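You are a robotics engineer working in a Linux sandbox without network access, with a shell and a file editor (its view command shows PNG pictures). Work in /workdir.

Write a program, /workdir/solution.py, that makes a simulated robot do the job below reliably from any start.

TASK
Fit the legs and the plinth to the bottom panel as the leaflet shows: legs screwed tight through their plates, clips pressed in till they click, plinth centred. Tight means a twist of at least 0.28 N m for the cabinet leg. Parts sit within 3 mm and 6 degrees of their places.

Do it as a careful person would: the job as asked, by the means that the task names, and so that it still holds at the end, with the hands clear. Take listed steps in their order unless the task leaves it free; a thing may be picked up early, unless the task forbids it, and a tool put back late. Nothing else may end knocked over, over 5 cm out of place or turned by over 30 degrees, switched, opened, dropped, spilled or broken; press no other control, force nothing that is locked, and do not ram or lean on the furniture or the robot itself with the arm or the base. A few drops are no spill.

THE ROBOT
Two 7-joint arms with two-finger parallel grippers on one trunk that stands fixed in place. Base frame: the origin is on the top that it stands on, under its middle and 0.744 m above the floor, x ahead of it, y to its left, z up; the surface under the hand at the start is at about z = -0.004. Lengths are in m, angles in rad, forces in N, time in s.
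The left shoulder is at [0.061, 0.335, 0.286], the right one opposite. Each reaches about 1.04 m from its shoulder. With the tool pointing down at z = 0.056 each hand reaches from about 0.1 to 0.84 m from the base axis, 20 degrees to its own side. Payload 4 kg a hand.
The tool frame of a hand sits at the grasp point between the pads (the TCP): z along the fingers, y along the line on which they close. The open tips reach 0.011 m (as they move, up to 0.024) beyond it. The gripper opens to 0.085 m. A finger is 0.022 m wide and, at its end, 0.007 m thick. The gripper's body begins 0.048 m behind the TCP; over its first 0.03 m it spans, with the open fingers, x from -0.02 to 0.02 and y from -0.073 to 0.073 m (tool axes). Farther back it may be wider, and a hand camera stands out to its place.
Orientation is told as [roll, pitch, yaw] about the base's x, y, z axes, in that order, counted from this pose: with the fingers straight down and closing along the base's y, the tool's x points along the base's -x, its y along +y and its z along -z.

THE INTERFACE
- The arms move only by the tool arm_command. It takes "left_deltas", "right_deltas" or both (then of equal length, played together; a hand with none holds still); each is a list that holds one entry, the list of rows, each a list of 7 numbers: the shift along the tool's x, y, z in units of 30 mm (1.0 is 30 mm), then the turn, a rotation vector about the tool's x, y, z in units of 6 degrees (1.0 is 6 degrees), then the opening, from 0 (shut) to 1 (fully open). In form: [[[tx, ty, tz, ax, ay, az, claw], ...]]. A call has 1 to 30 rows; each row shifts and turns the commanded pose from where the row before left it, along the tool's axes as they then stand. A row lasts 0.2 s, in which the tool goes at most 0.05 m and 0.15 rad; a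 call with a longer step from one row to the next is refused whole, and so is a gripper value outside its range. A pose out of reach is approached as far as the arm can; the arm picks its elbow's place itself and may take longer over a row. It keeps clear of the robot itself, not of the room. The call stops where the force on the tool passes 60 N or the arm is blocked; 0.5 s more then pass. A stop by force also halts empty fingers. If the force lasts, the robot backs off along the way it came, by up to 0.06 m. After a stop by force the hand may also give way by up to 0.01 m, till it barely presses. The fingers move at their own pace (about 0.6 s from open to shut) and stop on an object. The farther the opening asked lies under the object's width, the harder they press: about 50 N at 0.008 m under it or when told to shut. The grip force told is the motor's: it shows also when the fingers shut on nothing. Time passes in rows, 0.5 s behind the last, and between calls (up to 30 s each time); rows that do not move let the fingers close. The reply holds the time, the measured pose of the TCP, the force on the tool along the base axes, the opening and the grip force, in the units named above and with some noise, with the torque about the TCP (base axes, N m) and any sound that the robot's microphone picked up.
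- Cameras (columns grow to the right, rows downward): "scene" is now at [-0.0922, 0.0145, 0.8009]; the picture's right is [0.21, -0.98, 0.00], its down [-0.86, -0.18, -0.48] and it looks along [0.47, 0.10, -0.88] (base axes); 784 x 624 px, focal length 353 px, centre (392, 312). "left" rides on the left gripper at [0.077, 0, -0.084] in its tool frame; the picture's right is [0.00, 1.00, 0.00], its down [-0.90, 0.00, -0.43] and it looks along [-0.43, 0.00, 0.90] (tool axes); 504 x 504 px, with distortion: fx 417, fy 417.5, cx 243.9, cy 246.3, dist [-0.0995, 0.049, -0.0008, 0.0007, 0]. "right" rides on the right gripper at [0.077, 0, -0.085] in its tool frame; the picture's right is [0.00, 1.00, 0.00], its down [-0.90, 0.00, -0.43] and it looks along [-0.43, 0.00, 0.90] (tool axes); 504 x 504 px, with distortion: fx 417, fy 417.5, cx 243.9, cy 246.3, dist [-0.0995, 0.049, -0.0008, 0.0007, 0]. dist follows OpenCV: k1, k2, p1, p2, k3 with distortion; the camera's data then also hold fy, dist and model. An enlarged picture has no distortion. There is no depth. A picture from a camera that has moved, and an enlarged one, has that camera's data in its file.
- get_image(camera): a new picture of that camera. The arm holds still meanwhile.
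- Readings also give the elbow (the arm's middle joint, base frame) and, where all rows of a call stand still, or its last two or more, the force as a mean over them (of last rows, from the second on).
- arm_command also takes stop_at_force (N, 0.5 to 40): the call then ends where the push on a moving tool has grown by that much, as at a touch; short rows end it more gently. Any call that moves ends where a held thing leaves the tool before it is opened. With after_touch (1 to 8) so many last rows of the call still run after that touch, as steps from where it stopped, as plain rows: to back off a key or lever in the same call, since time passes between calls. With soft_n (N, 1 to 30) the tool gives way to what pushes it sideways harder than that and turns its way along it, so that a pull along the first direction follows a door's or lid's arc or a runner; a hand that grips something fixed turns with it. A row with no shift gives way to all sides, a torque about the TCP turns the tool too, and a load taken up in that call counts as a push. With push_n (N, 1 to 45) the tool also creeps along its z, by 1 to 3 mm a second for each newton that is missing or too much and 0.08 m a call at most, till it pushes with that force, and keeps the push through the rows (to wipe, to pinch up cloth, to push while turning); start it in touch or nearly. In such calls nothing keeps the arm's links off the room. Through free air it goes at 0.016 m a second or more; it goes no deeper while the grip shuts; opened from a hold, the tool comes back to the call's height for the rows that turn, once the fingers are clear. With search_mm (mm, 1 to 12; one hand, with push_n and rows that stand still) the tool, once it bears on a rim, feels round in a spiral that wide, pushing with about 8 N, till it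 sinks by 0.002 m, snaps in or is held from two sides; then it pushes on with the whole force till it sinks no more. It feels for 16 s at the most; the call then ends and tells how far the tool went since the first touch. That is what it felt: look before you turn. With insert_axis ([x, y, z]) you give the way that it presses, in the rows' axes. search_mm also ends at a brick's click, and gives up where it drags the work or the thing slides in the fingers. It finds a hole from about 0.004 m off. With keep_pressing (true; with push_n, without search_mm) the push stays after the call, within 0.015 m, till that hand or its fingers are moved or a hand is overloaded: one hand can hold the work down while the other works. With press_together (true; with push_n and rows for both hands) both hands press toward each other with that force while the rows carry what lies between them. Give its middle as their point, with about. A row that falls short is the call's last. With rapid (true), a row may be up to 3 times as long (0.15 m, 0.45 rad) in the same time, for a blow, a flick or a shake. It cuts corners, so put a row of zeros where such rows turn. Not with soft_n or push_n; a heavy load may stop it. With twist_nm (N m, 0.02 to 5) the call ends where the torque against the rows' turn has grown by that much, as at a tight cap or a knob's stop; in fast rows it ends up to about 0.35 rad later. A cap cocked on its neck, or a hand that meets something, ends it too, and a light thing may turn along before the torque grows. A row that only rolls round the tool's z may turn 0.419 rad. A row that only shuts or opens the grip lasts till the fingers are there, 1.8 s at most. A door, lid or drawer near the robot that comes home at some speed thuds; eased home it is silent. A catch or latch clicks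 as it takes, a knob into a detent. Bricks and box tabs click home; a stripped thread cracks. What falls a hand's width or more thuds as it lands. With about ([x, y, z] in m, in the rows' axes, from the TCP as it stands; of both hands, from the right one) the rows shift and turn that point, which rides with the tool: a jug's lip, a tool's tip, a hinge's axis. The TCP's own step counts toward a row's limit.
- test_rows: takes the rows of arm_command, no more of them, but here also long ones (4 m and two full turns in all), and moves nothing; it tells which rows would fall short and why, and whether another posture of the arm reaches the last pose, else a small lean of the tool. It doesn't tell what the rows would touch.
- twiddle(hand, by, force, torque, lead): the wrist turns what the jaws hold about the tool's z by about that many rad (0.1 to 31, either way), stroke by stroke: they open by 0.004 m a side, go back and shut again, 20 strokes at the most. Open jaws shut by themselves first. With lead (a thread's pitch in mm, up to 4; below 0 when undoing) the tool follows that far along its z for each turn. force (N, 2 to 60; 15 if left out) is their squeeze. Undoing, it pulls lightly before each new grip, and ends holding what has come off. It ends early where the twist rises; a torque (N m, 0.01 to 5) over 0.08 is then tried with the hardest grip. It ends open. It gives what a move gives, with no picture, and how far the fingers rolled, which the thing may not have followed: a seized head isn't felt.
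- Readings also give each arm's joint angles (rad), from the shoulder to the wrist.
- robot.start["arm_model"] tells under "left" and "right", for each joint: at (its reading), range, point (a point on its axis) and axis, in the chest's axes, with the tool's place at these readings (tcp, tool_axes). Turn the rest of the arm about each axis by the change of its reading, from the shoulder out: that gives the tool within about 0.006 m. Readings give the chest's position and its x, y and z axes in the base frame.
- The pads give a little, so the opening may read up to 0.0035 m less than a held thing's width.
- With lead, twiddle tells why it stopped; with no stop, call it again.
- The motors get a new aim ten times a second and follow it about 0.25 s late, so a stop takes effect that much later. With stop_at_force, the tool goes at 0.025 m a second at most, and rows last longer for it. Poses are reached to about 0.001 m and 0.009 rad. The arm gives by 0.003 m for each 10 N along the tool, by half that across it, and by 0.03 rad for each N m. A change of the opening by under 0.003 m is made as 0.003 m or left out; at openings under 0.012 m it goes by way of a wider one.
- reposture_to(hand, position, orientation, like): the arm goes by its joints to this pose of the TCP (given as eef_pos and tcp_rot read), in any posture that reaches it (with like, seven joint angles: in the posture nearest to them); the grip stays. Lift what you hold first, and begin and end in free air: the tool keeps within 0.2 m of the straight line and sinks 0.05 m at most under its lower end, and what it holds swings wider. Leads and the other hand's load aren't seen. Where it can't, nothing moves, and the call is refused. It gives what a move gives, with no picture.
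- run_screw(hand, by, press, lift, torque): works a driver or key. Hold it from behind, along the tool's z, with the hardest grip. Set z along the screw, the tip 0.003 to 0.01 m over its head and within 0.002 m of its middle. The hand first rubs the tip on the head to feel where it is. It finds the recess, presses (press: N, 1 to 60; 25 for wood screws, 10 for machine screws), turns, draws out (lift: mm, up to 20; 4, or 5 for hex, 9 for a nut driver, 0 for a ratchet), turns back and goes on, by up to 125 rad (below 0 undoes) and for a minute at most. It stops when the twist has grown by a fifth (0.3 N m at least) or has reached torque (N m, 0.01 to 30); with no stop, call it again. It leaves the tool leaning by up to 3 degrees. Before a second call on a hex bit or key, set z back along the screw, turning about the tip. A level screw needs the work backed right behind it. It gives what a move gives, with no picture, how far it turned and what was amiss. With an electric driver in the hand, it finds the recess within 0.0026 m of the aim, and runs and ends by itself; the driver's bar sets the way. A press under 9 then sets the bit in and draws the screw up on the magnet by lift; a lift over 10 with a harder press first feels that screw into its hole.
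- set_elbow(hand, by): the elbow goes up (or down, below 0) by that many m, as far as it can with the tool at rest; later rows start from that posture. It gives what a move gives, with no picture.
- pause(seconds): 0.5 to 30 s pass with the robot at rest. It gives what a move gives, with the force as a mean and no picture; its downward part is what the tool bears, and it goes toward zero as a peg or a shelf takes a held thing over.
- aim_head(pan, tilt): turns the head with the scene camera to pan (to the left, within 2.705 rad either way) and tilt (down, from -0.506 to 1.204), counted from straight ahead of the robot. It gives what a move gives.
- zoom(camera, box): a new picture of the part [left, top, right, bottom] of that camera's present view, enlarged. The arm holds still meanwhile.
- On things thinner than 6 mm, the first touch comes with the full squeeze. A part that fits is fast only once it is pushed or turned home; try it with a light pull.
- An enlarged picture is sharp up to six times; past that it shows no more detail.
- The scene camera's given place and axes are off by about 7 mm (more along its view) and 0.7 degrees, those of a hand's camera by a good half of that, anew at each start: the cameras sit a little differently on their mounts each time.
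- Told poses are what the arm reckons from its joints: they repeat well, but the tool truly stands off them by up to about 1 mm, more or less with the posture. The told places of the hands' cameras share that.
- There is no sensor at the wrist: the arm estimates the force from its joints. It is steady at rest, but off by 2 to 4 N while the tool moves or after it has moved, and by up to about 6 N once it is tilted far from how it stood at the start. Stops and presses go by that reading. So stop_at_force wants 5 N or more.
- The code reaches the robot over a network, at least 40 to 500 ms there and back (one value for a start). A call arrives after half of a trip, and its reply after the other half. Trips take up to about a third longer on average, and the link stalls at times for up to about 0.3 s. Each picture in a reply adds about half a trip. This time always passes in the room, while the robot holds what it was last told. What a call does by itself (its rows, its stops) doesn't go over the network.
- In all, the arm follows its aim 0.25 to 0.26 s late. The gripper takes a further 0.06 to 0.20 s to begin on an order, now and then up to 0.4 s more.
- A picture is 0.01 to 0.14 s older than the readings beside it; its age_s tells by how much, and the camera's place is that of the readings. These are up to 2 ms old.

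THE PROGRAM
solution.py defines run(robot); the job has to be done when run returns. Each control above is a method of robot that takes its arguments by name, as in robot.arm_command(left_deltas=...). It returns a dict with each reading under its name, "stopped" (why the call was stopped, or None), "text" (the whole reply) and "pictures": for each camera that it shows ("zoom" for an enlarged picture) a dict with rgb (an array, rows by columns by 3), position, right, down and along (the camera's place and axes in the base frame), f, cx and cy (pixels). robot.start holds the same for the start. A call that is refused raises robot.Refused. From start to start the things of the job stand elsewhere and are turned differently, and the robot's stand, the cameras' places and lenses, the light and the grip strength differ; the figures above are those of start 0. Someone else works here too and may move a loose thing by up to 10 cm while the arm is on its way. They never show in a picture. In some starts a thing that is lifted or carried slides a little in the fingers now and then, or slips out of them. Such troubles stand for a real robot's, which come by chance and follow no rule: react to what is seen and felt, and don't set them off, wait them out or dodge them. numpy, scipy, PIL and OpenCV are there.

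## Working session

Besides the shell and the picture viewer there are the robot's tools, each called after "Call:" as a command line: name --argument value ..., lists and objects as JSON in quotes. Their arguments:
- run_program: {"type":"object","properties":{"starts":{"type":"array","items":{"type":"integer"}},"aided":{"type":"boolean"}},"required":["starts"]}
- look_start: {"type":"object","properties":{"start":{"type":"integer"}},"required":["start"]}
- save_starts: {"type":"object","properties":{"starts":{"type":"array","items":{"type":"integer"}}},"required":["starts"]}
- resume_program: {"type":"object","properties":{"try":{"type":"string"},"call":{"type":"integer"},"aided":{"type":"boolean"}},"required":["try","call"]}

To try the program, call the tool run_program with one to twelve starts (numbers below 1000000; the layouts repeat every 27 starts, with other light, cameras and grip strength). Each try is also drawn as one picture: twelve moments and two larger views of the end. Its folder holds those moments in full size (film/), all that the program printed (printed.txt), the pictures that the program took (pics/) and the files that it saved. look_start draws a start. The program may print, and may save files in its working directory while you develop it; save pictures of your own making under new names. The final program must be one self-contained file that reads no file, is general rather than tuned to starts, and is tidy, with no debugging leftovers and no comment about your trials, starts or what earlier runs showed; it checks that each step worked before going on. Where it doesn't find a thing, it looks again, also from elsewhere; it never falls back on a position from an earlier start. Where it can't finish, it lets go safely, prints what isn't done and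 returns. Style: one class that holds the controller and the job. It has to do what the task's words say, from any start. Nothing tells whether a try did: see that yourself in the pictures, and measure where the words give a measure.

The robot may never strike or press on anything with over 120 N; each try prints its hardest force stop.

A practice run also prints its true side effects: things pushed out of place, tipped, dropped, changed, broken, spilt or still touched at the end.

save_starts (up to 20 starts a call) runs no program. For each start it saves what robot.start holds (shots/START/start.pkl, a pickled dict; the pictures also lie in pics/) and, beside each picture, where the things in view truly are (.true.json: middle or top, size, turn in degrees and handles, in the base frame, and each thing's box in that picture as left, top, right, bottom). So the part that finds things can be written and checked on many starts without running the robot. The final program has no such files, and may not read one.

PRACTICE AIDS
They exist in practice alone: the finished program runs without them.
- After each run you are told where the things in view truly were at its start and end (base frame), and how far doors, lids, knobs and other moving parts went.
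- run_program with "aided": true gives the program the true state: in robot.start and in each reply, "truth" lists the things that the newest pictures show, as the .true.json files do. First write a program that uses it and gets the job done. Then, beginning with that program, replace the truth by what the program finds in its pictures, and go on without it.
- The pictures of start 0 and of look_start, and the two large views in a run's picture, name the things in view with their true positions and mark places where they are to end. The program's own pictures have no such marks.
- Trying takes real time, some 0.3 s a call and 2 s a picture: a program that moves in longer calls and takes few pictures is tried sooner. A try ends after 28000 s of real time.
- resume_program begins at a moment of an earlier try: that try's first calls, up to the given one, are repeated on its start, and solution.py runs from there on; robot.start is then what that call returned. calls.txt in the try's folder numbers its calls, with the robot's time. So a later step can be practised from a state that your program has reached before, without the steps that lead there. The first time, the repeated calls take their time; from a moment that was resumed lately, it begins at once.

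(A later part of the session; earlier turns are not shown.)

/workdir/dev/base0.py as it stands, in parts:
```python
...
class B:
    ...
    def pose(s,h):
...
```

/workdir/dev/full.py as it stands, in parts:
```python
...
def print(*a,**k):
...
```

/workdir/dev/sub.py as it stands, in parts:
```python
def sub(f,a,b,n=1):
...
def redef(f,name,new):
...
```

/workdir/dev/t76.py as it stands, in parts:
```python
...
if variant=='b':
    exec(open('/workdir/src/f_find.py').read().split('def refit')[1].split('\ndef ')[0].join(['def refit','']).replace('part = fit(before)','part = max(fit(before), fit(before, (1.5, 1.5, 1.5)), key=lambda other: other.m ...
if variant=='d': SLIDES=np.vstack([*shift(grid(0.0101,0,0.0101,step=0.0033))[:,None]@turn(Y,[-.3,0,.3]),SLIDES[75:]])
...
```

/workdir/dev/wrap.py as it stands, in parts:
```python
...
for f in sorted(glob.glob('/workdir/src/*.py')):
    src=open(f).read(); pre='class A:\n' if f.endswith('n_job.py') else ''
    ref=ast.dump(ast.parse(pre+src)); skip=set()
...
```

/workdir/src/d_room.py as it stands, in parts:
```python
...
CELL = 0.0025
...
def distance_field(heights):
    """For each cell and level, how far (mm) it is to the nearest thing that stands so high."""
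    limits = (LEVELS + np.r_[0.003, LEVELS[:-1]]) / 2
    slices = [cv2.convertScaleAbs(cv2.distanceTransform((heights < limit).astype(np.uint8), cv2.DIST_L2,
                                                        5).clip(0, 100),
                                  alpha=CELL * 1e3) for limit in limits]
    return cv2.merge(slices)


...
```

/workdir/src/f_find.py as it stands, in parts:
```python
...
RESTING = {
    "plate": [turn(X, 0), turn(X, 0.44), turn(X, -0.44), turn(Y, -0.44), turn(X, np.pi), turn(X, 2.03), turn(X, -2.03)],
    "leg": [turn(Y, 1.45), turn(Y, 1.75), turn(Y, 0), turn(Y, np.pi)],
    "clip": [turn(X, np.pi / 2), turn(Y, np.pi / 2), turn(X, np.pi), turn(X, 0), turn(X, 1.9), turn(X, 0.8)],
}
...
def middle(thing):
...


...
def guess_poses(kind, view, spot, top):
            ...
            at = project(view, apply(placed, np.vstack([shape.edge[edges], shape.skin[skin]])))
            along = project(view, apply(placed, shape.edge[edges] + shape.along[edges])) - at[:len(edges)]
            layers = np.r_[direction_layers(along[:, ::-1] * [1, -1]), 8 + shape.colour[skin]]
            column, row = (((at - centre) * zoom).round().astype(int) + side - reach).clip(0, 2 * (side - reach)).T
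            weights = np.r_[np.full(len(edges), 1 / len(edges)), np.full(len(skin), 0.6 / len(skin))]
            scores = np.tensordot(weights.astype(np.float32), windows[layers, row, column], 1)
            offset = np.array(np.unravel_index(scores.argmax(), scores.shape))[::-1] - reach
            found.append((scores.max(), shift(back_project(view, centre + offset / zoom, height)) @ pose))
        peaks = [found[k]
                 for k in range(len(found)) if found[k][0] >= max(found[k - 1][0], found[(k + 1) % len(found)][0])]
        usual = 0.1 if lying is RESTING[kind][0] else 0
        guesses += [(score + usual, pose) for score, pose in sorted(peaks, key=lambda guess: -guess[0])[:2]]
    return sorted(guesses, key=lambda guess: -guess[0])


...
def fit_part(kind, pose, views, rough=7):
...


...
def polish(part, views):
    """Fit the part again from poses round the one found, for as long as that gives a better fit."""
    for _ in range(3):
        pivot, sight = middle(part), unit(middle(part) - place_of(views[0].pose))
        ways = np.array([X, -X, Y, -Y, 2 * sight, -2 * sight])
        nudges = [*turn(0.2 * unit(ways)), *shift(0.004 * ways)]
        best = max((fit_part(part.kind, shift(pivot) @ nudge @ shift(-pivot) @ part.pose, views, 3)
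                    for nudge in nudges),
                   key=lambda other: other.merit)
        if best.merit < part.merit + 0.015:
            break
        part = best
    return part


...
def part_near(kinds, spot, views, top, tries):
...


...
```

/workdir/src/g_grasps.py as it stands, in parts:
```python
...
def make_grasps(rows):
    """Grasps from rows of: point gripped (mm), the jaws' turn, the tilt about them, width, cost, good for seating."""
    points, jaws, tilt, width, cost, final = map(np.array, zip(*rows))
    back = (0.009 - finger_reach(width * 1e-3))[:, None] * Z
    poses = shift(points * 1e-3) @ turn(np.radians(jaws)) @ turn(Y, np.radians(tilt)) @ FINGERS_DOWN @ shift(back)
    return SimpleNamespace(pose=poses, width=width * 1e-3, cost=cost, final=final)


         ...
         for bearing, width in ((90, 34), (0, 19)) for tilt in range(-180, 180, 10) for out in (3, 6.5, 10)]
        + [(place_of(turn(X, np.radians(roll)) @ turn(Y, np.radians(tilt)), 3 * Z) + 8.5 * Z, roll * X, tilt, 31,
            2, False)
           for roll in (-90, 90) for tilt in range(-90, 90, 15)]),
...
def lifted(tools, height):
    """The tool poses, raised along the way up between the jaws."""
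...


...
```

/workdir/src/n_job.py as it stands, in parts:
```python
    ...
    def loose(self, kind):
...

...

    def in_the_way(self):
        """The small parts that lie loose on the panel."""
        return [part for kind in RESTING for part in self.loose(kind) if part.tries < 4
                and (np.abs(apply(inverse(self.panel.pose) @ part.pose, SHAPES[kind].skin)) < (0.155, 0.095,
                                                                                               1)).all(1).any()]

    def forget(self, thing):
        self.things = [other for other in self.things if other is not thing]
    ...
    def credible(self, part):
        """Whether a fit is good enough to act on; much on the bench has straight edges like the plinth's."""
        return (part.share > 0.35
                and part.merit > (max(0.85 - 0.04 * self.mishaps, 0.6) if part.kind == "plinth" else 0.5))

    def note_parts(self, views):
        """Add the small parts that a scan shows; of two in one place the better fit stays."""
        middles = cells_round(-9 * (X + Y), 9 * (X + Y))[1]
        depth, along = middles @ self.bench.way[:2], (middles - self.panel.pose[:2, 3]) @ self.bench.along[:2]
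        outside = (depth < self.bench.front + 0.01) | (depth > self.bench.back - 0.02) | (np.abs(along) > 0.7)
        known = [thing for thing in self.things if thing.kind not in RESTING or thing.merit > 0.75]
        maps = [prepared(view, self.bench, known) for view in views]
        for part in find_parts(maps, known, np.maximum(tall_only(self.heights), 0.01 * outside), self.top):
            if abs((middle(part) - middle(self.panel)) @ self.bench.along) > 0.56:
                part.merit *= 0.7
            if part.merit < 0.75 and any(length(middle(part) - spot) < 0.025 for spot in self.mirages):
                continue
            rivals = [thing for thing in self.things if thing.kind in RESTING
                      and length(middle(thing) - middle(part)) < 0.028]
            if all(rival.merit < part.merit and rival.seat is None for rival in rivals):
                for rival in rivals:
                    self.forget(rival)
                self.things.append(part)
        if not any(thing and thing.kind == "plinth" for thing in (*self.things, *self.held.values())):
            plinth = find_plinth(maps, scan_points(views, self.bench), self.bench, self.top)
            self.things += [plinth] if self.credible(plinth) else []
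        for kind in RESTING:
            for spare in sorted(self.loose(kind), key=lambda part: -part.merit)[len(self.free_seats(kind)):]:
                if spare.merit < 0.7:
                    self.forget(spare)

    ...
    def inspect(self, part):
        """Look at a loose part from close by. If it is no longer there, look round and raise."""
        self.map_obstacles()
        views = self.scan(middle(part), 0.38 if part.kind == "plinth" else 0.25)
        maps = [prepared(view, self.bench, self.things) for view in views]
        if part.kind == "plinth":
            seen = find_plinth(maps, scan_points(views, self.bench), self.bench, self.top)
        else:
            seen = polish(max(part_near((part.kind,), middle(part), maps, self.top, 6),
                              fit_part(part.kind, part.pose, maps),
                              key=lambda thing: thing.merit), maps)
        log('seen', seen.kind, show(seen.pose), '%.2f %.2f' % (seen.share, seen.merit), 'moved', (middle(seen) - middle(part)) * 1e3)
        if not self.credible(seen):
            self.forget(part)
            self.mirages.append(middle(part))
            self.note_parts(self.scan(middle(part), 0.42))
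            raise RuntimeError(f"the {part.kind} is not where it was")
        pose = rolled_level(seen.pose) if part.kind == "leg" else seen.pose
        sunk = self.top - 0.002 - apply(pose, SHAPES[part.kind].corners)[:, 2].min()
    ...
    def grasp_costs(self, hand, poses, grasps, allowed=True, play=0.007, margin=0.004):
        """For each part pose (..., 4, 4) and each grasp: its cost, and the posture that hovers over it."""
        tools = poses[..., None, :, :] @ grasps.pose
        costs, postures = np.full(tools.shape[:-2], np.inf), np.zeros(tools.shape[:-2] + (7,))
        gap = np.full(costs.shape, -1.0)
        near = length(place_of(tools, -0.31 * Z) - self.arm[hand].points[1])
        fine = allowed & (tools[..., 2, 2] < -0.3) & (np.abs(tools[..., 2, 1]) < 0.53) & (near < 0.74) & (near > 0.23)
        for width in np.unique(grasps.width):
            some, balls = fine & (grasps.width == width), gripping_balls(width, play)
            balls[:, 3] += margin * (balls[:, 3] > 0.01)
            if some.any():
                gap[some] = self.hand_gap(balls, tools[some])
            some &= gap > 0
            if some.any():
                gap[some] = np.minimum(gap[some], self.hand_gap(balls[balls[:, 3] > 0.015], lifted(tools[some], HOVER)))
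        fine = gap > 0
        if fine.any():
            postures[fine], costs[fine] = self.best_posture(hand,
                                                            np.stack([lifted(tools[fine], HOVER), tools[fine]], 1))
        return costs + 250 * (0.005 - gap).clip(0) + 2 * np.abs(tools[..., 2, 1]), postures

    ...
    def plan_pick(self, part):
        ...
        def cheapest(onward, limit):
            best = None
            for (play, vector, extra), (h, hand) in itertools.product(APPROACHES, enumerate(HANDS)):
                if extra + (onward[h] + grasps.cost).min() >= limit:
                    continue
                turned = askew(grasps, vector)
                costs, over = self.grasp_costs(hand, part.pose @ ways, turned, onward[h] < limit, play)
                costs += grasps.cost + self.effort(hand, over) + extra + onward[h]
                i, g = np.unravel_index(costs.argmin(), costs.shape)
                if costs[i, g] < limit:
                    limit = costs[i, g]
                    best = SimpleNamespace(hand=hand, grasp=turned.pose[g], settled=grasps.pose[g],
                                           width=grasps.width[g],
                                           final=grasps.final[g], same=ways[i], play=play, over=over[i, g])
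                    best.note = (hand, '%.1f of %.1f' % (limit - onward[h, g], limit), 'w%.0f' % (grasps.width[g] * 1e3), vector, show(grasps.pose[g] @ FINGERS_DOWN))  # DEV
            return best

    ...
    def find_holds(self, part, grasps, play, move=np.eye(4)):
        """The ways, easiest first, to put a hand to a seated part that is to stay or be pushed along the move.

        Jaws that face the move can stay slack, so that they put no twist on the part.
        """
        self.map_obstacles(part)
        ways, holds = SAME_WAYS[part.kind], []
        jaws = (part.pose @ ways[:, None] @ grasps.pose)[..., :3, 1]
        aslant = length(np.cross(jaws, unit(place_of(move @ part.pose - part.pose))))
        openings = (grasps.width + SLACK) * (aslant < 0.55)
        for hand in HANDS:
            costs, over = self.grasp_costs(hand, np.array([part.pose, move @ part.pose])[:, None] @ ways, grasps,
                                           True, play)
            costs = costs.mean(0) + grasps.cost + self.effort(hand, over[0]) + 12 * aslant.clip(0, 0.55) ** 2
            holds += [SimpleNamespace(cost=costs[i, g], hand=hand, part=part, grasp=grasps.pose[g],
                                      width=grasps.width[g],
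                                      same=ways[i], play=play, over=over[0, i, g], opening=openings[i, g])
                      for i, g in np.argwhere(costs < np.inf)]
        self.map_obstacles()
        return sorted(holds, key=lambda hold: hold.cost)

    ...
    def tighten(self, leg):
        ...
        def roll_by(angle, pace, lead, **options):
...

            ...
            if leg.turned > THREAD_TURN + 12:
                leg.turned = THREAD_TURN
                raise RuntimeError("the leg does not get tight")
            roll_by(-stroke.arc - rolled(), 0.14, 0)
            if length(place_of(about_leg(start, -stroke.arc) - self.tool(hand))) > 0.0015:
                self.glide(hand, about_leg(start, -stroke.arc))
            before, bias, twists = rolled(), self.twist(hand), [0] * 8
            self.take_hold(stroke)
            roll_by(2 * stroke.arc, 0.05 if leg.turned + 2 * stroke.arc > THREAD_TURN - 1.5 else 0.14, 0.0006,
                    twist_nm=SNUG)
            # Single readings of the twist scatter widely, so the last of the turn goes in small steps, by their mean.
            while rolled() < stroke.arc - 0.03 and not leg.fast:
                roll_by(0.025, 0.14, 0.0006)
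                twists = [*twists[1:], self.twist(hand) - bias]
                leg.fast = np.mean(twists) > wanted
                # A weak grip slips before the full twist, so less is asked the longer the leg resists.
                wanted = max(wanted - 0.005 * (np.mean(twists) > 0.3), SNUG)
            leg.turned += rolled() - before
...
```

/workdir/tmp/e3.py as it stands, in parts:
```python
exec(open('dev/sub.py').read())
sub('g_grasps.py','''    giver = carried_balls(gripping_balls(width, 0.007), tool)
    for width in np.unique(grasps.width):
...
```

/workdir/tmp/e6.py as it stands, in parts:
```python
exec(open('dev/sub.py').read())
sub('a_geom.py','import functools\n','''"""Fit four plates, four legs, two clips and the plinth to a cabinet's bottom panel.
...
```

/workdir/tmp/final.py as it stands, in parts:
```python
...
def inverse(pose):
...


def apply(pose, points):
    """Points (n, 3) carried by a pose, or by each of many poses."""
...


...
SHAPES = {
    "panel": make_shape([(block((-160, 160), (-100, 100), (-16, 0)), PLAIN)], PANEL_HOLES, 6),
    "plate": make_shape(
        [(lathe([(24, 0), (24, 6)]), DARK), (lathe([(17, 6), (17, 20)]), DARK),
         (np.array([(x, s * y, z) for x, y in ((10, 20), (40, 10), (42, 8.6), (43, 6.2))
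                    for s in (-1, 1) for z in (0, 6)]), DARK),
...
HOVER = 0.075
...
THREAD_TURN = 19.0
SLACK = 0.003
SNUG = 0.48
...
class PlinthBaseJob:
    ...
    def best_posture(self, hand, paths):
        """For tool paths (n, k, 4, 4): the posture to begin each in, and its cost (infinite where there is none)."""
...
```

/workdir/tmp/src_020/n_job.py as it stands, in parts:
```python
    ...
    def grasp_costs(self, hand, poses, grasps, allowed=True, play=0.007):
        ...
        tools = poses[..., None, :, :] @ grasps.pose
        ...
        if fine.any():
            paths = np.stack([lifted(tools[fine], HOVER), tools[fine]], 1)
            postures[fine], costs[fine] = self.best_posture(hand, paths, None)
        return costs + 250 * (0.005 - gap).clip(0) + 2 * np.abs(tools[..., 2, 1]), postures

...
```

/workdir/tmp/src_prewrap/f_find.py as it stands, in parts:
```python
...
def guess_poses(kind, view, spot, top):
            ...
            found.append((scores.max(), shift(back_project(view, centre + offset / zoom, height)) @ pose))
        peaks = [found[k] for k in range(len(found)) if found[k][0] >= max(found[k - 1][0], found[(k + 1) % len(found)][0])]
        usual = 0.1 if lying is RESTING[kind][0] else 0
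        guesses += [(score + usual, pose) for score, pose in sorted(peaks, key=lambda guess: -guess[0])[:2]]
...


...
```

```bash
cd /workdir && cat > tmp/e7.py <<'E'
exec(open('dev/sub.py').read())
sub('d_room.py','''    slices = [cv2.convertScaleAbs(cv2.distanceTransform((heights < limit).astype(np.uint8), cv2.DIST_L2,
                                                        5).clip(0, 100),
                                  alpha=CELL * 1e3) for limit in limits]
    return cv2.merge(slices)''','''    slices = (cv2.distanceTransform((heights < limit).astype(np.uint8), cv2.DIST_L2, 5) for limit in limits)
    return cv2.merge([cv2.convertScaleAbs(cells.clip(0, 100), alpha=CELL * 1e3) for cells in slices])''')
sub('f_find.py','''        peaks = [found[k]
                 for k in range(len(found)) if found[k][0] >= max(found[k - 1][0], found[(k + 1) % len(found)][0])]''','''        peaks = [found[k] for k in range(len(found))
                 if found[k][0] >= max(found[k - 1][0], found[(k + 1) % len(found)][0])]''')
sub('f_find.py','''                    for nudge in nudges),
                   key=lambda other: other.merit)''','''                    for nudge in nudges), key=lambda other: other.merit)''')
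sub('g_grasps.py','''          tilt, width,
          out / 10''','''          tilt, width, out / 10''')
sub('g_grasps.py',''' + 8.5 * Z, roll * X, tilt, 31,
            2, False)''',''' + 8.5 * Z, roll * X,
            tilt, 31, 2, False)''')
redef('n_job.py','in_the_way','''
    def in_the_way(self):
        """The small parts that lie loose on the panel."""
        to_panel = inverse(self.panel.pose)
        return [part for kind in RESTING for part in self.loose(kind) if part.tries < 4
                and (np.abs(apply(to_panel @ part.pose, SHAPES[kind].skin)) < (0.155, 0.095, 1)).all(1).any()]
''')
sub('n_job.py','''        return (part.share > 0.35
                and part.merit > (max(0.85 - 0.04 * self.mishaps, 0.6) if part.kind == "plinth" else 0.5))''','''        least = max(0.85 - 0.04 * self.mishaps, 0.6) if part.kind == "plinth" else 0.5
        return part.share > 0.35 and part.merit > least''')
sub('n_job.py','''            rivals = [thing for thing in self.things if thing.kind in RESTING
                      and length''','''            rivals = [thing for thing in self.things
                      if thing.kind in RESTING and length''')
sub('n_job.py','''            seen = polish(max(part_near((part.kind,), middle(part), maps, self.top, 6),
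                              fit_part(part.kind, part.pose, maps),
                              key=lambda thing: thing.merit), maps)''','''            fits = part_near((part.kind,), middle(part), maps, self.top, 6), fit_part(part.kind, part.pose, maps)
            seen = polish(max(fits, key=lambda thing: thing.merit), maps)''')
sub('n_job.py','''            postures[fine], costs[fine] = self.best_posture(hand,
                                                            np.stack([lifted(tools[fine], HOVER), tools[fine]], 1))''','''            paths = np.stack([lifted(tools[fine], HOVER), tools[fine]], 1)
            postures[fine], costs[fine] = self.best_posture(hand, paths)''')
sub('n_job.py','''settled=grasps.pose[g],
                                           width=grasps.width[g],
                                           final=grasps.final[g], same=ways[i], play=play, over=over[i, g])''','''settled=grasps.pose[g], play=play,
                                           width=grasps.width[g], final=grasps.final[g], same=ways[i], over=over[i, g])''')
sub('n_job.py','''            costs, over = self.grasp_costs(hand, np.array([part.pose, move @ part.pose])[:, None] @ ways, grasps,
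                                           True, play)''','''            costs, over = self.grasp_costs(hand, ends, grasps, True, play)''')
sub('n_job.py','''        openings = (grasps.width + SLACK) * (aslant < 0.55)
''','''        openings = (grasps.width + SLACK) * (aslant < 0.55)
        ends = np.array([part.pose, move @ part.pose])[:, None] @ ways
''')
sub('n_job.py','''part=part, grasp=grasps.pose[g],
                                      width=grasps.width[g],
                                      same=ways[i], play=play, over=over[0, i, g], opening=openings[i, g])''','''part=part, grasp=grasps.pose[g], play=play,
                                      width=grasps.width[g], same=ways[i], over=over[0, i, g], opening=openings[i, g])''')
sub('n_job.py','''            roll_by(2 * stroke.arc, 0.05 if leg.turned + 2 * stroke.arc > THREAD_TURN - 1.5 else 0.14, 0.0006,
                    twist_nm=SNUG)''','''            nearly_home = leg.turned + 2 * stroke.arc > THREAD_TURN - 1.5
            roll_by(2 * stroke.arc, 0.05 if nearly_home else 0.14, 0.0006, twist_nm=SNUG)''')
E
python3 tmp/e7.py; ./final.sh tmp/final.py; ./build.sh dev/trace.py dev/full.py; cp -r src tmp/src_047; python3 -c "
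for s in range(136,163): print(s,s%27,end='; ')"
```

```text
unused: ['run', '__init__']
unused local smooth_costs {'result'}
2419 lines; longer than 120: 0 max 120
136 1; 137 2; 138 3; 139 4; 140 5; 141 6; 142 7; 143 8; 144 9; 145 10; 146 11; 147 12; 148 13; 149 14; 150 15; 151 16; 152 17; 153 18; 154 19; 155 20; 156 21; 157 22; 158 23; 159 24; 160 25; 161 26; 162 0; 
```

Call:
run_program --starts '[109,110,111,112,113,114,115]' --aided true

```text
start 109: the program ran to its end; ended at 1465 s after 860 calls; force stops 0; side effects: none; picture: runs/047_start109/film.png
truly, at the start (base frame, m): bottom panel middle [0.354, 0.289, 0.002], turned -104.0 degrees; leg plate middle [0.221, 0.697, 0.008], turned 117.0 degrees; leg plate middle [0.648, 0.385, 0.008], turned 178.0 degrees; leg plate middle [0.528, 0.679, 0.009], turned 129.0 degrees; leg plate middle [0.635, 0.503, 0.008], turned 7.0 degrees; plinth board middle [0.514, 0.291, 0.038], turned -104.0 degrees; cabinet leg middle [0.088, 0.09, 0.01], turned 132.0 degrees; cabinet leg middle [0.403, -0.117, 0.01], turned 3.0 degrees; cabinet leg middle [0.332, -0.196, 0.01], turned -89.0 degrees; cabinet leg middle [0.124, -0.063, 0.01], turned 56.0 degrees; plinth clip middle [0.301, 0.573, 0.003], turned -102.0 degrees; plate holder middle [0.441, 0.577, 0.001], turned -104.0 degrees; leg holder middle [0.356, 0.002, 0.014], turned -84.0 degrees; leaflet middle [0.6, 0.025, 0.126], turned -104.0 degrees; plinth rest middle [0.514, 0.291, 0.007], turned -104.0 degrees
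truly, at the end (base frame, m): bottom panel middle [0.353, 0.285, 0.002], turned -114.0 degrees; leg plate middle [0.257, 0.194, 0.015], turned -114.0 degrees; leg plate middle [0.448, 0.376, 0.015], turned 66.0 degrees; leg plate middle [0.348, 0.153, 0.015], turned -114.0 degrees; leg plate middle [0.357, 0.416, 0.015], turned 65.0 degrees; plinth board middle [0.272, 0.32, 0.052], turned -114.0 degrees; cabinet leg middle [0.444, 0.366, 0.045], turned 178.0 degrees; cabinet leg middle [0.352, 0.162, 0.045], turned 29.0 degrees; cabinet leg middle [0.261, 0.203, 0.045], turned 2.0 degrees; cabinet leg middle [0.353, 0.407, 0.045], turned -99.0 degrees; plinth clip middle [0.252, 0.275, 0.018], turned 65.0 degrees; plinth clip middle [0.293, 0.366, 0.018], turned -115.0 degrees; plinth rest middle [0.514, 0.291, 0.007], turned -104.0 degrees; leg holder middle [0.356, 0.002, 0.014], turned -84.0 degrees; plate holder middle [0.441, 0.577, 0.001], turned -104.0 degrees; leaflet middle [0.6, 0.025, 0.126], turned -104.0 degrees
A leg is tight, with 0.99 N m after 3.1 turns.
A leg is tight, with 1.04 N m after 3.1 turns.
A leg is tight, with 0.94 N m after 3.0 turns.
A leg is tight, with 1.04 N m after 3.1 turns.
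All parts are fitted: 2 clicks were heard, and the plinth is 0.3 mm off centre.
EVAL  plate xy1.4 z1 leg xy1.2 z1 clip xy0.5 z0 plinth xy1.0 z0

start 110: the program ran to its end; ended at 1426 s after 849 calls; force stops 0; side effects: none; picture: runs/047_start110/film.png
truly, at the start (base frame, m): bottom panel middle [0.259, -0.166, 0.008], turned 71.0 degrees; leg plate middle [0.21, 0.286, 0.014], turned 20.0 degrees; leg plate middle [0.396, 0.139, 0.02], turned -81.0 degrees; leg plate middle [0.139, 0.06, 0.014], turned 176.0 degrees; leg plate middle [0.565, -0.025, 0.014], turned -1.0 degrees; plinth board middle [0.49, -0.116, 0.044], turned -75.0 degrees; cabinet leg middle [0.536, -0.349, 0.016], turned -72.0 degrees; cabinet leg middle [0.176, -0.432, 0.016], turned 145.0 degrees; cabinet leg middle [0.277, -0.552, 0.016], turned -177.0 degrees; cabinet leg middle [0.486, -0.523, 0.016], turned -28.0 degrees; plinth clip middle [0.508, 0.267, 0.009], turned -69.0 degrees; plinth clip middle [0.502, 0.104, 0.009], turned -32.0 degrees; plinth rest middle [0.49, -0.116, 0.013], turned -75.0 degrees; bush plate middle [0.448, -0.754, 0.006], turned -81.0 degrees; leg holder middle [0.396, -0.433, 0.02], turned -81.0 degrees; jig fence middle [0.54, -0.795, 0.007], turned -81.0 degrees
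truly, at the end (base frame, m): bottom panel middle [0.265, -0.152, 0.008], turned 66.0 degrees; leg plate middle [0.269, -0.021, 0.021], turned 66.0 degrees; leg plate middle [0.169, -0.243, 0.021], turned -115.0 degrees; leg plate middle [0.26, -0.284, 0.021], turned -114.0 degrees; leg plate middle [0.361, -0.061, 0.021], turned 66.0 degrees; plinth board middle [0.345, -0.188, 0.058], turned -114.0 degrees; cabinet leg middle [0.265, -0.029, 0.051], turned -123.0 degrees; cabinet leg middle [0.173, -0.233, 0.051], turned 42.0 degrees; cabinet leg middle [0.264, -0.274, 0.051], turned 120.0 degrees; cabinet leg middle [0.356, -0.07, 0.051], turned 11.0 degrees; plinth clip middle [0.325, -0.234, 0.024], turned -115.0 degrees; plinth clip middle [0.366, -0.142, 0.024], turned -115.0 degrees; plinth rest middle [0.49, -0.116, 0.013], turned -75.0 degrees; plate holder middle [0.316, 0.161, 0.007], turned -81.0 degrees; leg holder middle [0.396, -0.433, 0.02], turned -81.0 degrees
A leg is tight, with 1.01 N m after 3.1 turns.
A leg is tight, with 0.95 N m after 3.1 turns.
A leg is tight, with 1.00 N m after 3.1 turns.
A leg is tight, with 1.03 N m after 3.1 turns.
All parts are fitted: 2 clicks were heard, and the plinth is 0.7 mm off centre.
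EVAL  plate xy1.4 z1 leg xy1.3 z1 clip xy0.5 z0 plinth xy0.4 z0

start 111: the program ran to its end; ended at 1363 s after 845 calls; force stops 0; side effects: none; picture: runs/047_start111/film.png
truly, at the start (base frame, m): bottom panel middle [0.32, 0.004, 0.002], turned -88.0 degrees; leg plate middle [0.563, 0.269, 0.008], turned 96.0 degrees; leg plate middle [0.549, 0.052, 0.008], turned -51.0 degrees; leg plate middle [0.472, 0.466, 0.008], turned 80.0 degrees; plinth board middle [0.455, 0.051, 0.038], turned -87.0 degrees; cabinet leg middle [0.168, -0.291, 0.011], turned 164.0 degrees; cabinet leg middle [0.308, -0.451, 0.011], turned 55.0 degrees; cabinet leg middle [0.42, -0.245, 0.011], turned -89.0 degrees; cabinet leg middle [0.458, -0.385, 0.011], turned -137.0 degrees; plinth clip middle [0.164, 0.219, 0.003], turned -121.0 degrees; plinth clip middle [0.066, 0.067, 0.003], turned 100.0 degrees; leaflet middle [0.612, -0.258, 0.126], turned -88.0 degrees; plinth rest middle [0.455, 0.051, 0.007], turned -87.0 degrees; leg holder middle [0.317, -0.286, 0.014], turned -98.0 degrees; plate holder middle [0.309, 0.302, 0.001], turned -88.0 degrees
truly, at the end (base frame, m): bottom panel middle [0.32, 0.01, 0.002], turned -96.0 degrees; leg plate middle [0.383, 0.126, 0.016], turned 84.0 degrees; leg plate middle [0.358, -0.116, 0.016], turned -96.0 degrees; leg plate middle [0.283, 0.137, 0.016], turned 84.0 degrees; leg plate middle [0.258, -0.105, 0.016], turned -96.0 degrees; plinth board middle [0.233, 0.019, 0.052], turned -96.0 degrees; cabinet leg middle [0.359, -0.106, 0.046], turned 110.0 degrees; cabinet leg middle [0.259, -0.096, 0.046], turned 54.0 degrees; cabinet leg middle [0.382, 0.117, 0.046], turned -109.0 degrees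; cabinet leg middle [0.282, 0.127, 0.046], turned -30.0 degrees; plinth clip middle [0.228, -0.03, 0.018], turned 84.0 degrees; plinth clip middle [0.238, 0.069, 0.018], turned 83.0 degrees; plinth rest middle [0.459, 0.05, 0.007], turned -90.0 degrees; plate holder middle [0.309, 0.302, 0.001], turned -88.0 degrees; leg holder middle [0.317, -0.286, 0.014], turned -98.0 degrees; leaflet middle [0.612, -0.258, 0.126], turned -88.0 degrees
A leg is tight, with 1.00 N m after 3.1 turns.
A leg is tight, with 0.99 N m after 3.1 turns.
A leg is tight, with 0.94 N m after 2.9 turns.
A leg is tight, with 1.00 N m after 3.1 turns.
All parts are fitted: 2 clicks were heard, and the plinth is 0.0 mm off centre.
EVAL  plate xy1.0 z0 leg xy1.2 z0 clip xy0.9 z0 plinth xy0.6 z0

start 112: the program ran to its end; ended at 1697 s after 983 calls; force stops 0; side effects: none; picture: runs/047_start112/film.png
truly, at the start (base frame, m): bottom panel middle [0.317, 0.31, 0.008], turned -89.0 degrees; leg plate middle [0.652, 0.375, 0.014], turned -8.0 degrees; leg plate middle [0.632, 0.607, 0.014], turned -137.0 degrees; leg plate middle [0.161, 0.581, 0.014], turned 159.0 degrees; leg plate middle [0.279, 0.758, 0.014], turned 176.0 degrees; plinth board middle [0.482, 0.328, 0.044], turned -96.0 degrees; cabinet leg middle [0.391, 0.127, 0.022], turned -14.0 degrees; cabinet leg middle [0.457, 0.063, 0.017], turned 144.0 degrees; cabinet leg middle [0.107, 0.16, 0.016], turned 131.0 degrees; cabinet leg middle [0.16, 0.049, 0.016], turned -89.0 degrees; plinth clip middle [0.167, 0.461, 0.009], turned 85.0 degrees; plinth clip middle [0.374, 0.733, 0.009], turned 172.0 degrees; leg holder middle [0.326, 0.001, 0.02], turned -93.0 degrees; leaflet middle [0.626, 0.018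, 0.132], turned -93.0 degrees; plate holder middle [0.368, 0.6, 0.007], turned -93.0 degrees; plinth rest middle [0.482, 0.328, 0.013], turned -96.0 degrees
truly, at the end (base frame, m): bottom panel middle [0.314, 0.315, 0.008], turned -100.0 degrees; leg plate middle [0.284, 0.444, 0.022], turned 80.0 degrees; leg plate middle [0.342, 0.187, 0.022], turned -100.0 degrees; leg plate middle [0.383, 0.427, 0.022], turned 81.0 degrees; leg plate middle [0.243, 0.204, 0.022], turned -100.0 degrees; plinth board middle [0.227, 0.33, 0.058], turned -100.0 degrees; cabinet leg middle [0.245, 0.213, 0.052], turned -77.0 degrees; cabinet leg middle [0.382, 0.417, 0.052], turned -149.0 degrees; cabinet leg middle [0.344, 0.197, 0.052], turned 71.0 degrees; cabinet leg middle [0.283, 0.434, 0.052], turned -102.0 degrees; plinth clip middle [0.235, 0.379, 0.024], turned 80.0 degrees; plinth clip middle [0.218, 0.281, 0.024], turned 80.0 degrees; plinth rest middle [0.482, 0.328, 0.013], turned -96.0 degrees; plate holder middle [0.368, 0.6, 0.007], turned -93.0 degrees; leg holder middle [0.326, 0.001, 0.02], turned -93.0 degrees
A leg is tight, with 0.98 N m after 3.1 turns.
A leg is tight, with 1.01 N m after 3.1 turns.
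A leg is tight, with 1.00 N m after 3.1 turns.
A leg is tight, with 0.99 N m after 3.1 turns.
All parts are fitted: 2 clicks were heard, and the plinth is 1.0 mm off centre.
EVAL  plate xy2.0 z0 leg xy1.2 z0 clip xy1.1 z0 plinth xy0.4 z0

start 113: the program ran to its end; ended at 1712 s after 975 calls; force stops 0; side effects: none; picture: runs/047_start113/film.png
truly, at the start (base frame, m): bottom panel middle [0.228, 0.318, -0.001], turned -105.0 degrees; leg plate middle [0.596, 0.681, 0.005], turned -42.0 degrees; leg plate middle [0.551, 0.252, 0.005], turned -116.0 degrees; leg plate middle [0.574, 0.37, 0.005], turned 27.0 degrees; leg plate middle [0.618, 0.517, 0.005], turned -54.0 degrees; plinth board middle [0.398, 0.239, 0.035], turned -101.0 degrees; cabinet leg middle [0.312, -0.178, 0.007], turned -4.0 degrees; cabinet leg middle [0.039, 0.103, 0.007], turned 168.0 degrees; cabinet leg middle [0.397, 0.009, 0.007], turned -99.0 degrees; cabinet leg middle [0.168, -0.133, 0.007], turned 153.0 degrees; plinth clip middle [0.457, 0.7, 0.0], turned 58.0 degrees; plinth clip middle [0.282, 0.616, 0.0], turned 101.0 degrees; leaflet middle [0.549, -0.035, 0.123], turned -104.0 degrees; plate holder middle [0.407, 0.568, -0.002], turned -104.0 degrees; leg holder middle [0.246, -0.01, 0.011], turned -104.0 degrees; plinth rest middle [0.398, 0.239, 0.004], turned -101.0 degrees
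truly, at the end (base frame, m): bottom panel middle [0.262, 0.3, -0.001], turned -100.0 degrees; leg plate middle [0.233, 0.429, 0.012], turned 80.0 degrees; leg plate middle [0.331, 0.412, 0.012], turned 80.0 degrees; leg plate middle [0.291, 0.171, 0.012], turned -100.0 degrees; leg plate middle [0.192, 0.189, 0.012], turned -100.0 degrees; plinth board middle [0.175, 0.315, 0.049], turned -100.0 degrees; cabinet leg middle [0.193, 0.198, 0.042], turned -55.0 degrees; cabinet leg middle [0.292, 0.181, 0.042], turned 174.0 degrees; cabinet leg middle [0.231, 0.419, 0.042], turned 55.0 degrees; cabinet leg middle [0.33, 0.402, 0.042], turned -84.0 degrees; plinth clip middle [0.183, 0.364, 0.015], turned 80.0 degrees; plinth clip middle [0.166, 0.266, 0.015], turned -100.0 degrees; plinth rest middle [0.398, 0.239, 0.004], turned -101.0 degrees; leg holder middle [0.246, -0.01, 0.011], turned -104.0 degrees; plate holder middle [0.407, 0.568, -0.002], turned -104.0 degrees; leaflet middle [0.549, -0.035, 0.123], turned -104.0 degrees
A leg is tight, with 0.99 N m after 3.1 turns.
A leg is tight, with 0.98 N m after 3.1 turns.
A leg is tight, with 0.93 N m after 3.0 turns.
A leg is tight, with 0.92 N m after 3.1 turns.
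All parts are fitted: 2 clicks were heard, and the plinth is 0.1 mm off centre.
EVAL  plate xy1.7 z1 leg xy1.2 z1 clip xy1.1 z0 plinth xy0.4 z0

start 114: the program ran to its end; ended at 1565 s after 914 calls; force stops 0; side effects: none; picture: runs/047_start114/film.png
truly, at the start (base frame, m): bottom panel middle [0.302, 0.328, 0.003], turned -101.0 degrees; leg plate middle [0.525, 0.707, 0.009], turned 122.0 degrees; leg plate middle [0.177, 0.741, 0.009], turned 96.0 degrees; leg plate middle [0.173, 0.62, 0.009], turned -12.0 degrees; plinth board middle [0.489, 0.367, 0.039], turned -96.0 degrees; cabinet leg middle [0.457, 0.038, 0.012], turned -35.0 degrees; cabinet leg middle [0.293, -0.1, 0.012], turned 110.0 degrees; cabinet leg middle [0.464, -0.041, 0.012], turned 0.0 degrees; cabinet leg middle [0.168, 0.103, 0.012], turned 28.0 degrees; plinth clip middle [0.609, 0.47, 0.005], turned -46.0 degrees; leg holder middle [0.311, 0.026, 0.015], turned -93.0 degrees; leaflet middle [0.61, 0.041, 0.128], turned -93.0 degrees; plinth rest middle [0.489, 0.367, 0.008], turned -96.0 degrees; plate holder middle [0.356, 0.625, 0.002], turned -93.0 degrees
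truly, at the end (base frame, m): bottom panel middle [0.301, 0.325, 0.003], turned -104.0 degrees; leg plate middle [0.222, 0.219, 0.017], turned -104.0 degrees; leg plate middle [0.283, 0.455, 0.017], turned 75.0 degrees; leg plate middle [0.319, 0.195, 0.017], turned -105.0 degrees; leg plate middle [0.38, 0.43, 0.017], turned 76.0 degrees; plinth board middle [0.216, 0.346, 0.054], turned -104.0 degrees; cabinet leg middle [0.322, 0.204, 0.047], turned -86.0 degrees; cabinet leg middle [0.28, 0.446, 0.047], turned -123.0 degrees; cabinet leg middle [0.225, 0.228, 0.047], turned 20.0 degrees; cabinet leg middle [0.377, 0.421, 0.047], turned -152.0 degrees; plinth clip middle [0.228, 0.395, 0.02], turned -104.0 degrees; plinth clip middle [0.204, 0.298, 0.02], turned -104.0 degrees; plinth rest middle [0.489, 0.367, 0.008], turned -96.0 degrees; bush plate middle [0.294, -0.298, 0.001], turned -93.0 degrees; leg holder middle [0.311, 0.026, 0.015], turned -93.0 degrees; plate holder middle [0.356, 0.625, 0.002], turned -93.0 degrees
A leg is tight, with 0.85 N m after 3.1 turns.
A leg is tight, with 0.93 N m after 3.1 turns.
A leg is tight, with 0.77 N m after 3.2 turns.
A leg is tight, with 0.94 N m after 3.1 turns.
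All parts are fitted: 2 clicks were heard, and the plinth is 0.3 mm off centre.
EVAL  plate xy1.4 z0 leg xy0.7 z0 clip xy0.5 z1 plinth xy0.5 z1

start 115: the program ran to its end; ended at 1545 s after 867 calls; force stops 0; side effects: none; picture: runs/047_start115/film.png
truly, at the start (base frame, m): bottom panel middle [0.372, 0.222, -0.001], turned 81.0 degrees; leg plate middle [0.221, 0.514, 0.005], turned -85.0 degrees; leg plate middle [0.704, 0.362, 0.005], turned -93.0 degrees; leg plate middle [0.422, 0.554, 0.011], turned -97.0 degrees; leg plate middle [0.208, 0.194, 0.005], turned 105.0 degrees; plinth board middle [0.535, 0.214, 0.035], turned -98.0 degrees; cabinet leg middle [0.457, -0.022, 0.008], turned 105.0 degrees; cabinet leg middle [0.445, -0.141, 0.008], turned -141.0 degrees; cabinet leg middle [0.109, -0.121, 0.008], turned -161.0 degrees; cabinet leg middle [0.121, 0.039, 0.008], turned 78.0 degrees; plinth clip middle [0.669, 0.523, 0.001], turned -100.0 degrees; plinth clip middle [0.352, 0.696, 0.001], turned -24.0 degrees; plate holder middle [0.415, 0.499, -0.002], turned -97.0 degrees; leg holder middle [0.324, -0.094, 0.011], turned -97.0 degrees; plinth rest middle [0.535, 0.214, 0.004], turned -98.0 degrees; leaflet middle [0.628, -0.106, 0.124], turned -97.0 degrees
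truly, at the end (base frame, m): bottom panel middle [0.375, 0.227, -0.001], turned 72.0 degrees; leg plate middle [0.46, 0.327, 0.013], turned 72.0 degrees; leg plate middle [0.29, 0.126, 0.013], turned -108.0 degrees; leg plate middle [0.385, 0.096, 0.013], turned -108.0 degrees; leg plate middle [0.365, 0.358, 0.013], turned 72.0 degrees; plinth board middle [0.459, 0.2, 0.049], turned -108.0 degrees; cabinet leg middle [0.362, 0.349, 0.043], turned -159.0 degrees; cabinet leg middle [0.457, 0.318, 0.043], turned -157.0 degrees; cabinet leg middle [0.388, 0.105, 0.043], turned -130.0 degrees; cabinet leg middle [0.293, 0.136, 0.043], turned 168.0 degrees; plinth clip middle [0.474, 0.247, 0.016], turned -107.0 degrees; plinth clip middle [0.443, 0.152, 0.016], turned 72.0 degrees; plinth rest middle [0.535, 0.214, 0.004], turned -98.0 degrees; plate holder middle [0.415, 0.501, -0.002], turned -98.0 degrees; leaflet middle [0.628, -0.106, 0.124], turned -97.0 degrees; leg holder middle [0.324, -0.094, 0.011], turned -97.0 degrees
A leg is tight, with 0.93 N m after 3.1 turns.
A leg is tight, with 0.98 N m after 3.1 turns.
A leg is tight, with 1.06 N m after 3.1 turns.
A leg is tight, with 0.98 N m after 3.0 turns.
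All parts are fitted: 2 clicks were heard, and the plinth is 0.9 mm off centre.
EVAL  plate xy0.9 z0 leg xy0.2 z0 clip xy0.4 z1 plinth xy0.4 z0
```

```bash
cd /workdir && cat final.sh && ./final.sh && wc -l solution.py && head -60 solution.py
```

```text
#!/bin/bash
# builds the tidy solution (to $1, default solution.py)
cd /workdir; out=${1:-solution.py}
cat src/*.py | grep -v '^ *log(\|^ *checkpoint(\|# DEV$' > $out
printf '\n\ndef run(robot):\n    PlinthBaseJob(robot).work()\n' >> $out
python3 -m py_compile $out && python3 dev/lint.py $out
unused: ['run', '__init__']
unused local smooth_costs {'result'}
2419 lines; longer than 120: 0 max 120
2418 solution.py
"""Fit four plates, four legs, two clips and the plinth to a cabinet's bottom panel.

The hand cameras map the bench and find each part by fitting a model of its edges. A part is picked up, turned over by
way of the bench or the other hand where need be, measured in the fingers and lowered into its seat by touch. The legs
are screwed tight while the other hand holds the panel, the clips are pressed till they click, and the plinth is slid
along till it is seen to be centred. Lengths are in m and angles in rad; a pose is a 4x4 matrix in the base frame.
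"""
import functools
import itertools
from types import SimpleNamespace

import cv2
import numpy as np
from scipy.ndimage import distance_transform_edt
from scipy.sparse.csgraph import dijkstra
from scipy.spatial import ConvexHull
from scipy.spatial.distance import cdist
from scipy.spatial.transform import Rotation

HANDS = ("left", "right")
X, Y, Z = np.eye(3)
FINGERS_DOWN = np.diag([-1.0, 1.0, -1.0, 1.0])


# ---------------------------------------------------------------- poses

def unit(v):
    return v / np.maximum(np.linalg.norm(v, axis=-1, keepdims=True), 1e-12)


def shift(v):
    """The 4x4 pose (or poses) of a plain shift."""
    v = np.asarray(v, float)
    pose = np.tile(np.eye(4), v.shape[:-1] + (1, 1))
    pose[..., :3, 3] = v
    return pose


def turn(axis, angle=1.0):
    """The 4x4 pose (or poses) of a turn by the rotation vector axis * angle."""
    vectors = np.asarray(angle, float)[..., None] * axis
    pose = np.tile(np.eye(4), vectors.shape[:-1] + (1, 1))
    matrices = Rotation.from_rotvec(vectors.reshape(-1, 3)).as_matrix()
    pose[..., :3, :3] = matrices.reshape(vectors.shape[:-1] + (3, 3))
    return pose


def inverse(pose):
    return np.linalg.inv(pose)


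def apply(pose, points):
    """Points (n, 3) carried by a pose, or by each of many poses."""
    return points @ np.swapaxes(pose[..., :3, :3], -1, -2) + pose[..., None, :3, 3]


def place_of(pose, point=(0.0, 0.0, 0.0)):
    return pose[..., :3, :3] @ np.asarray(point, float) + pose[..., :3, 3]
```

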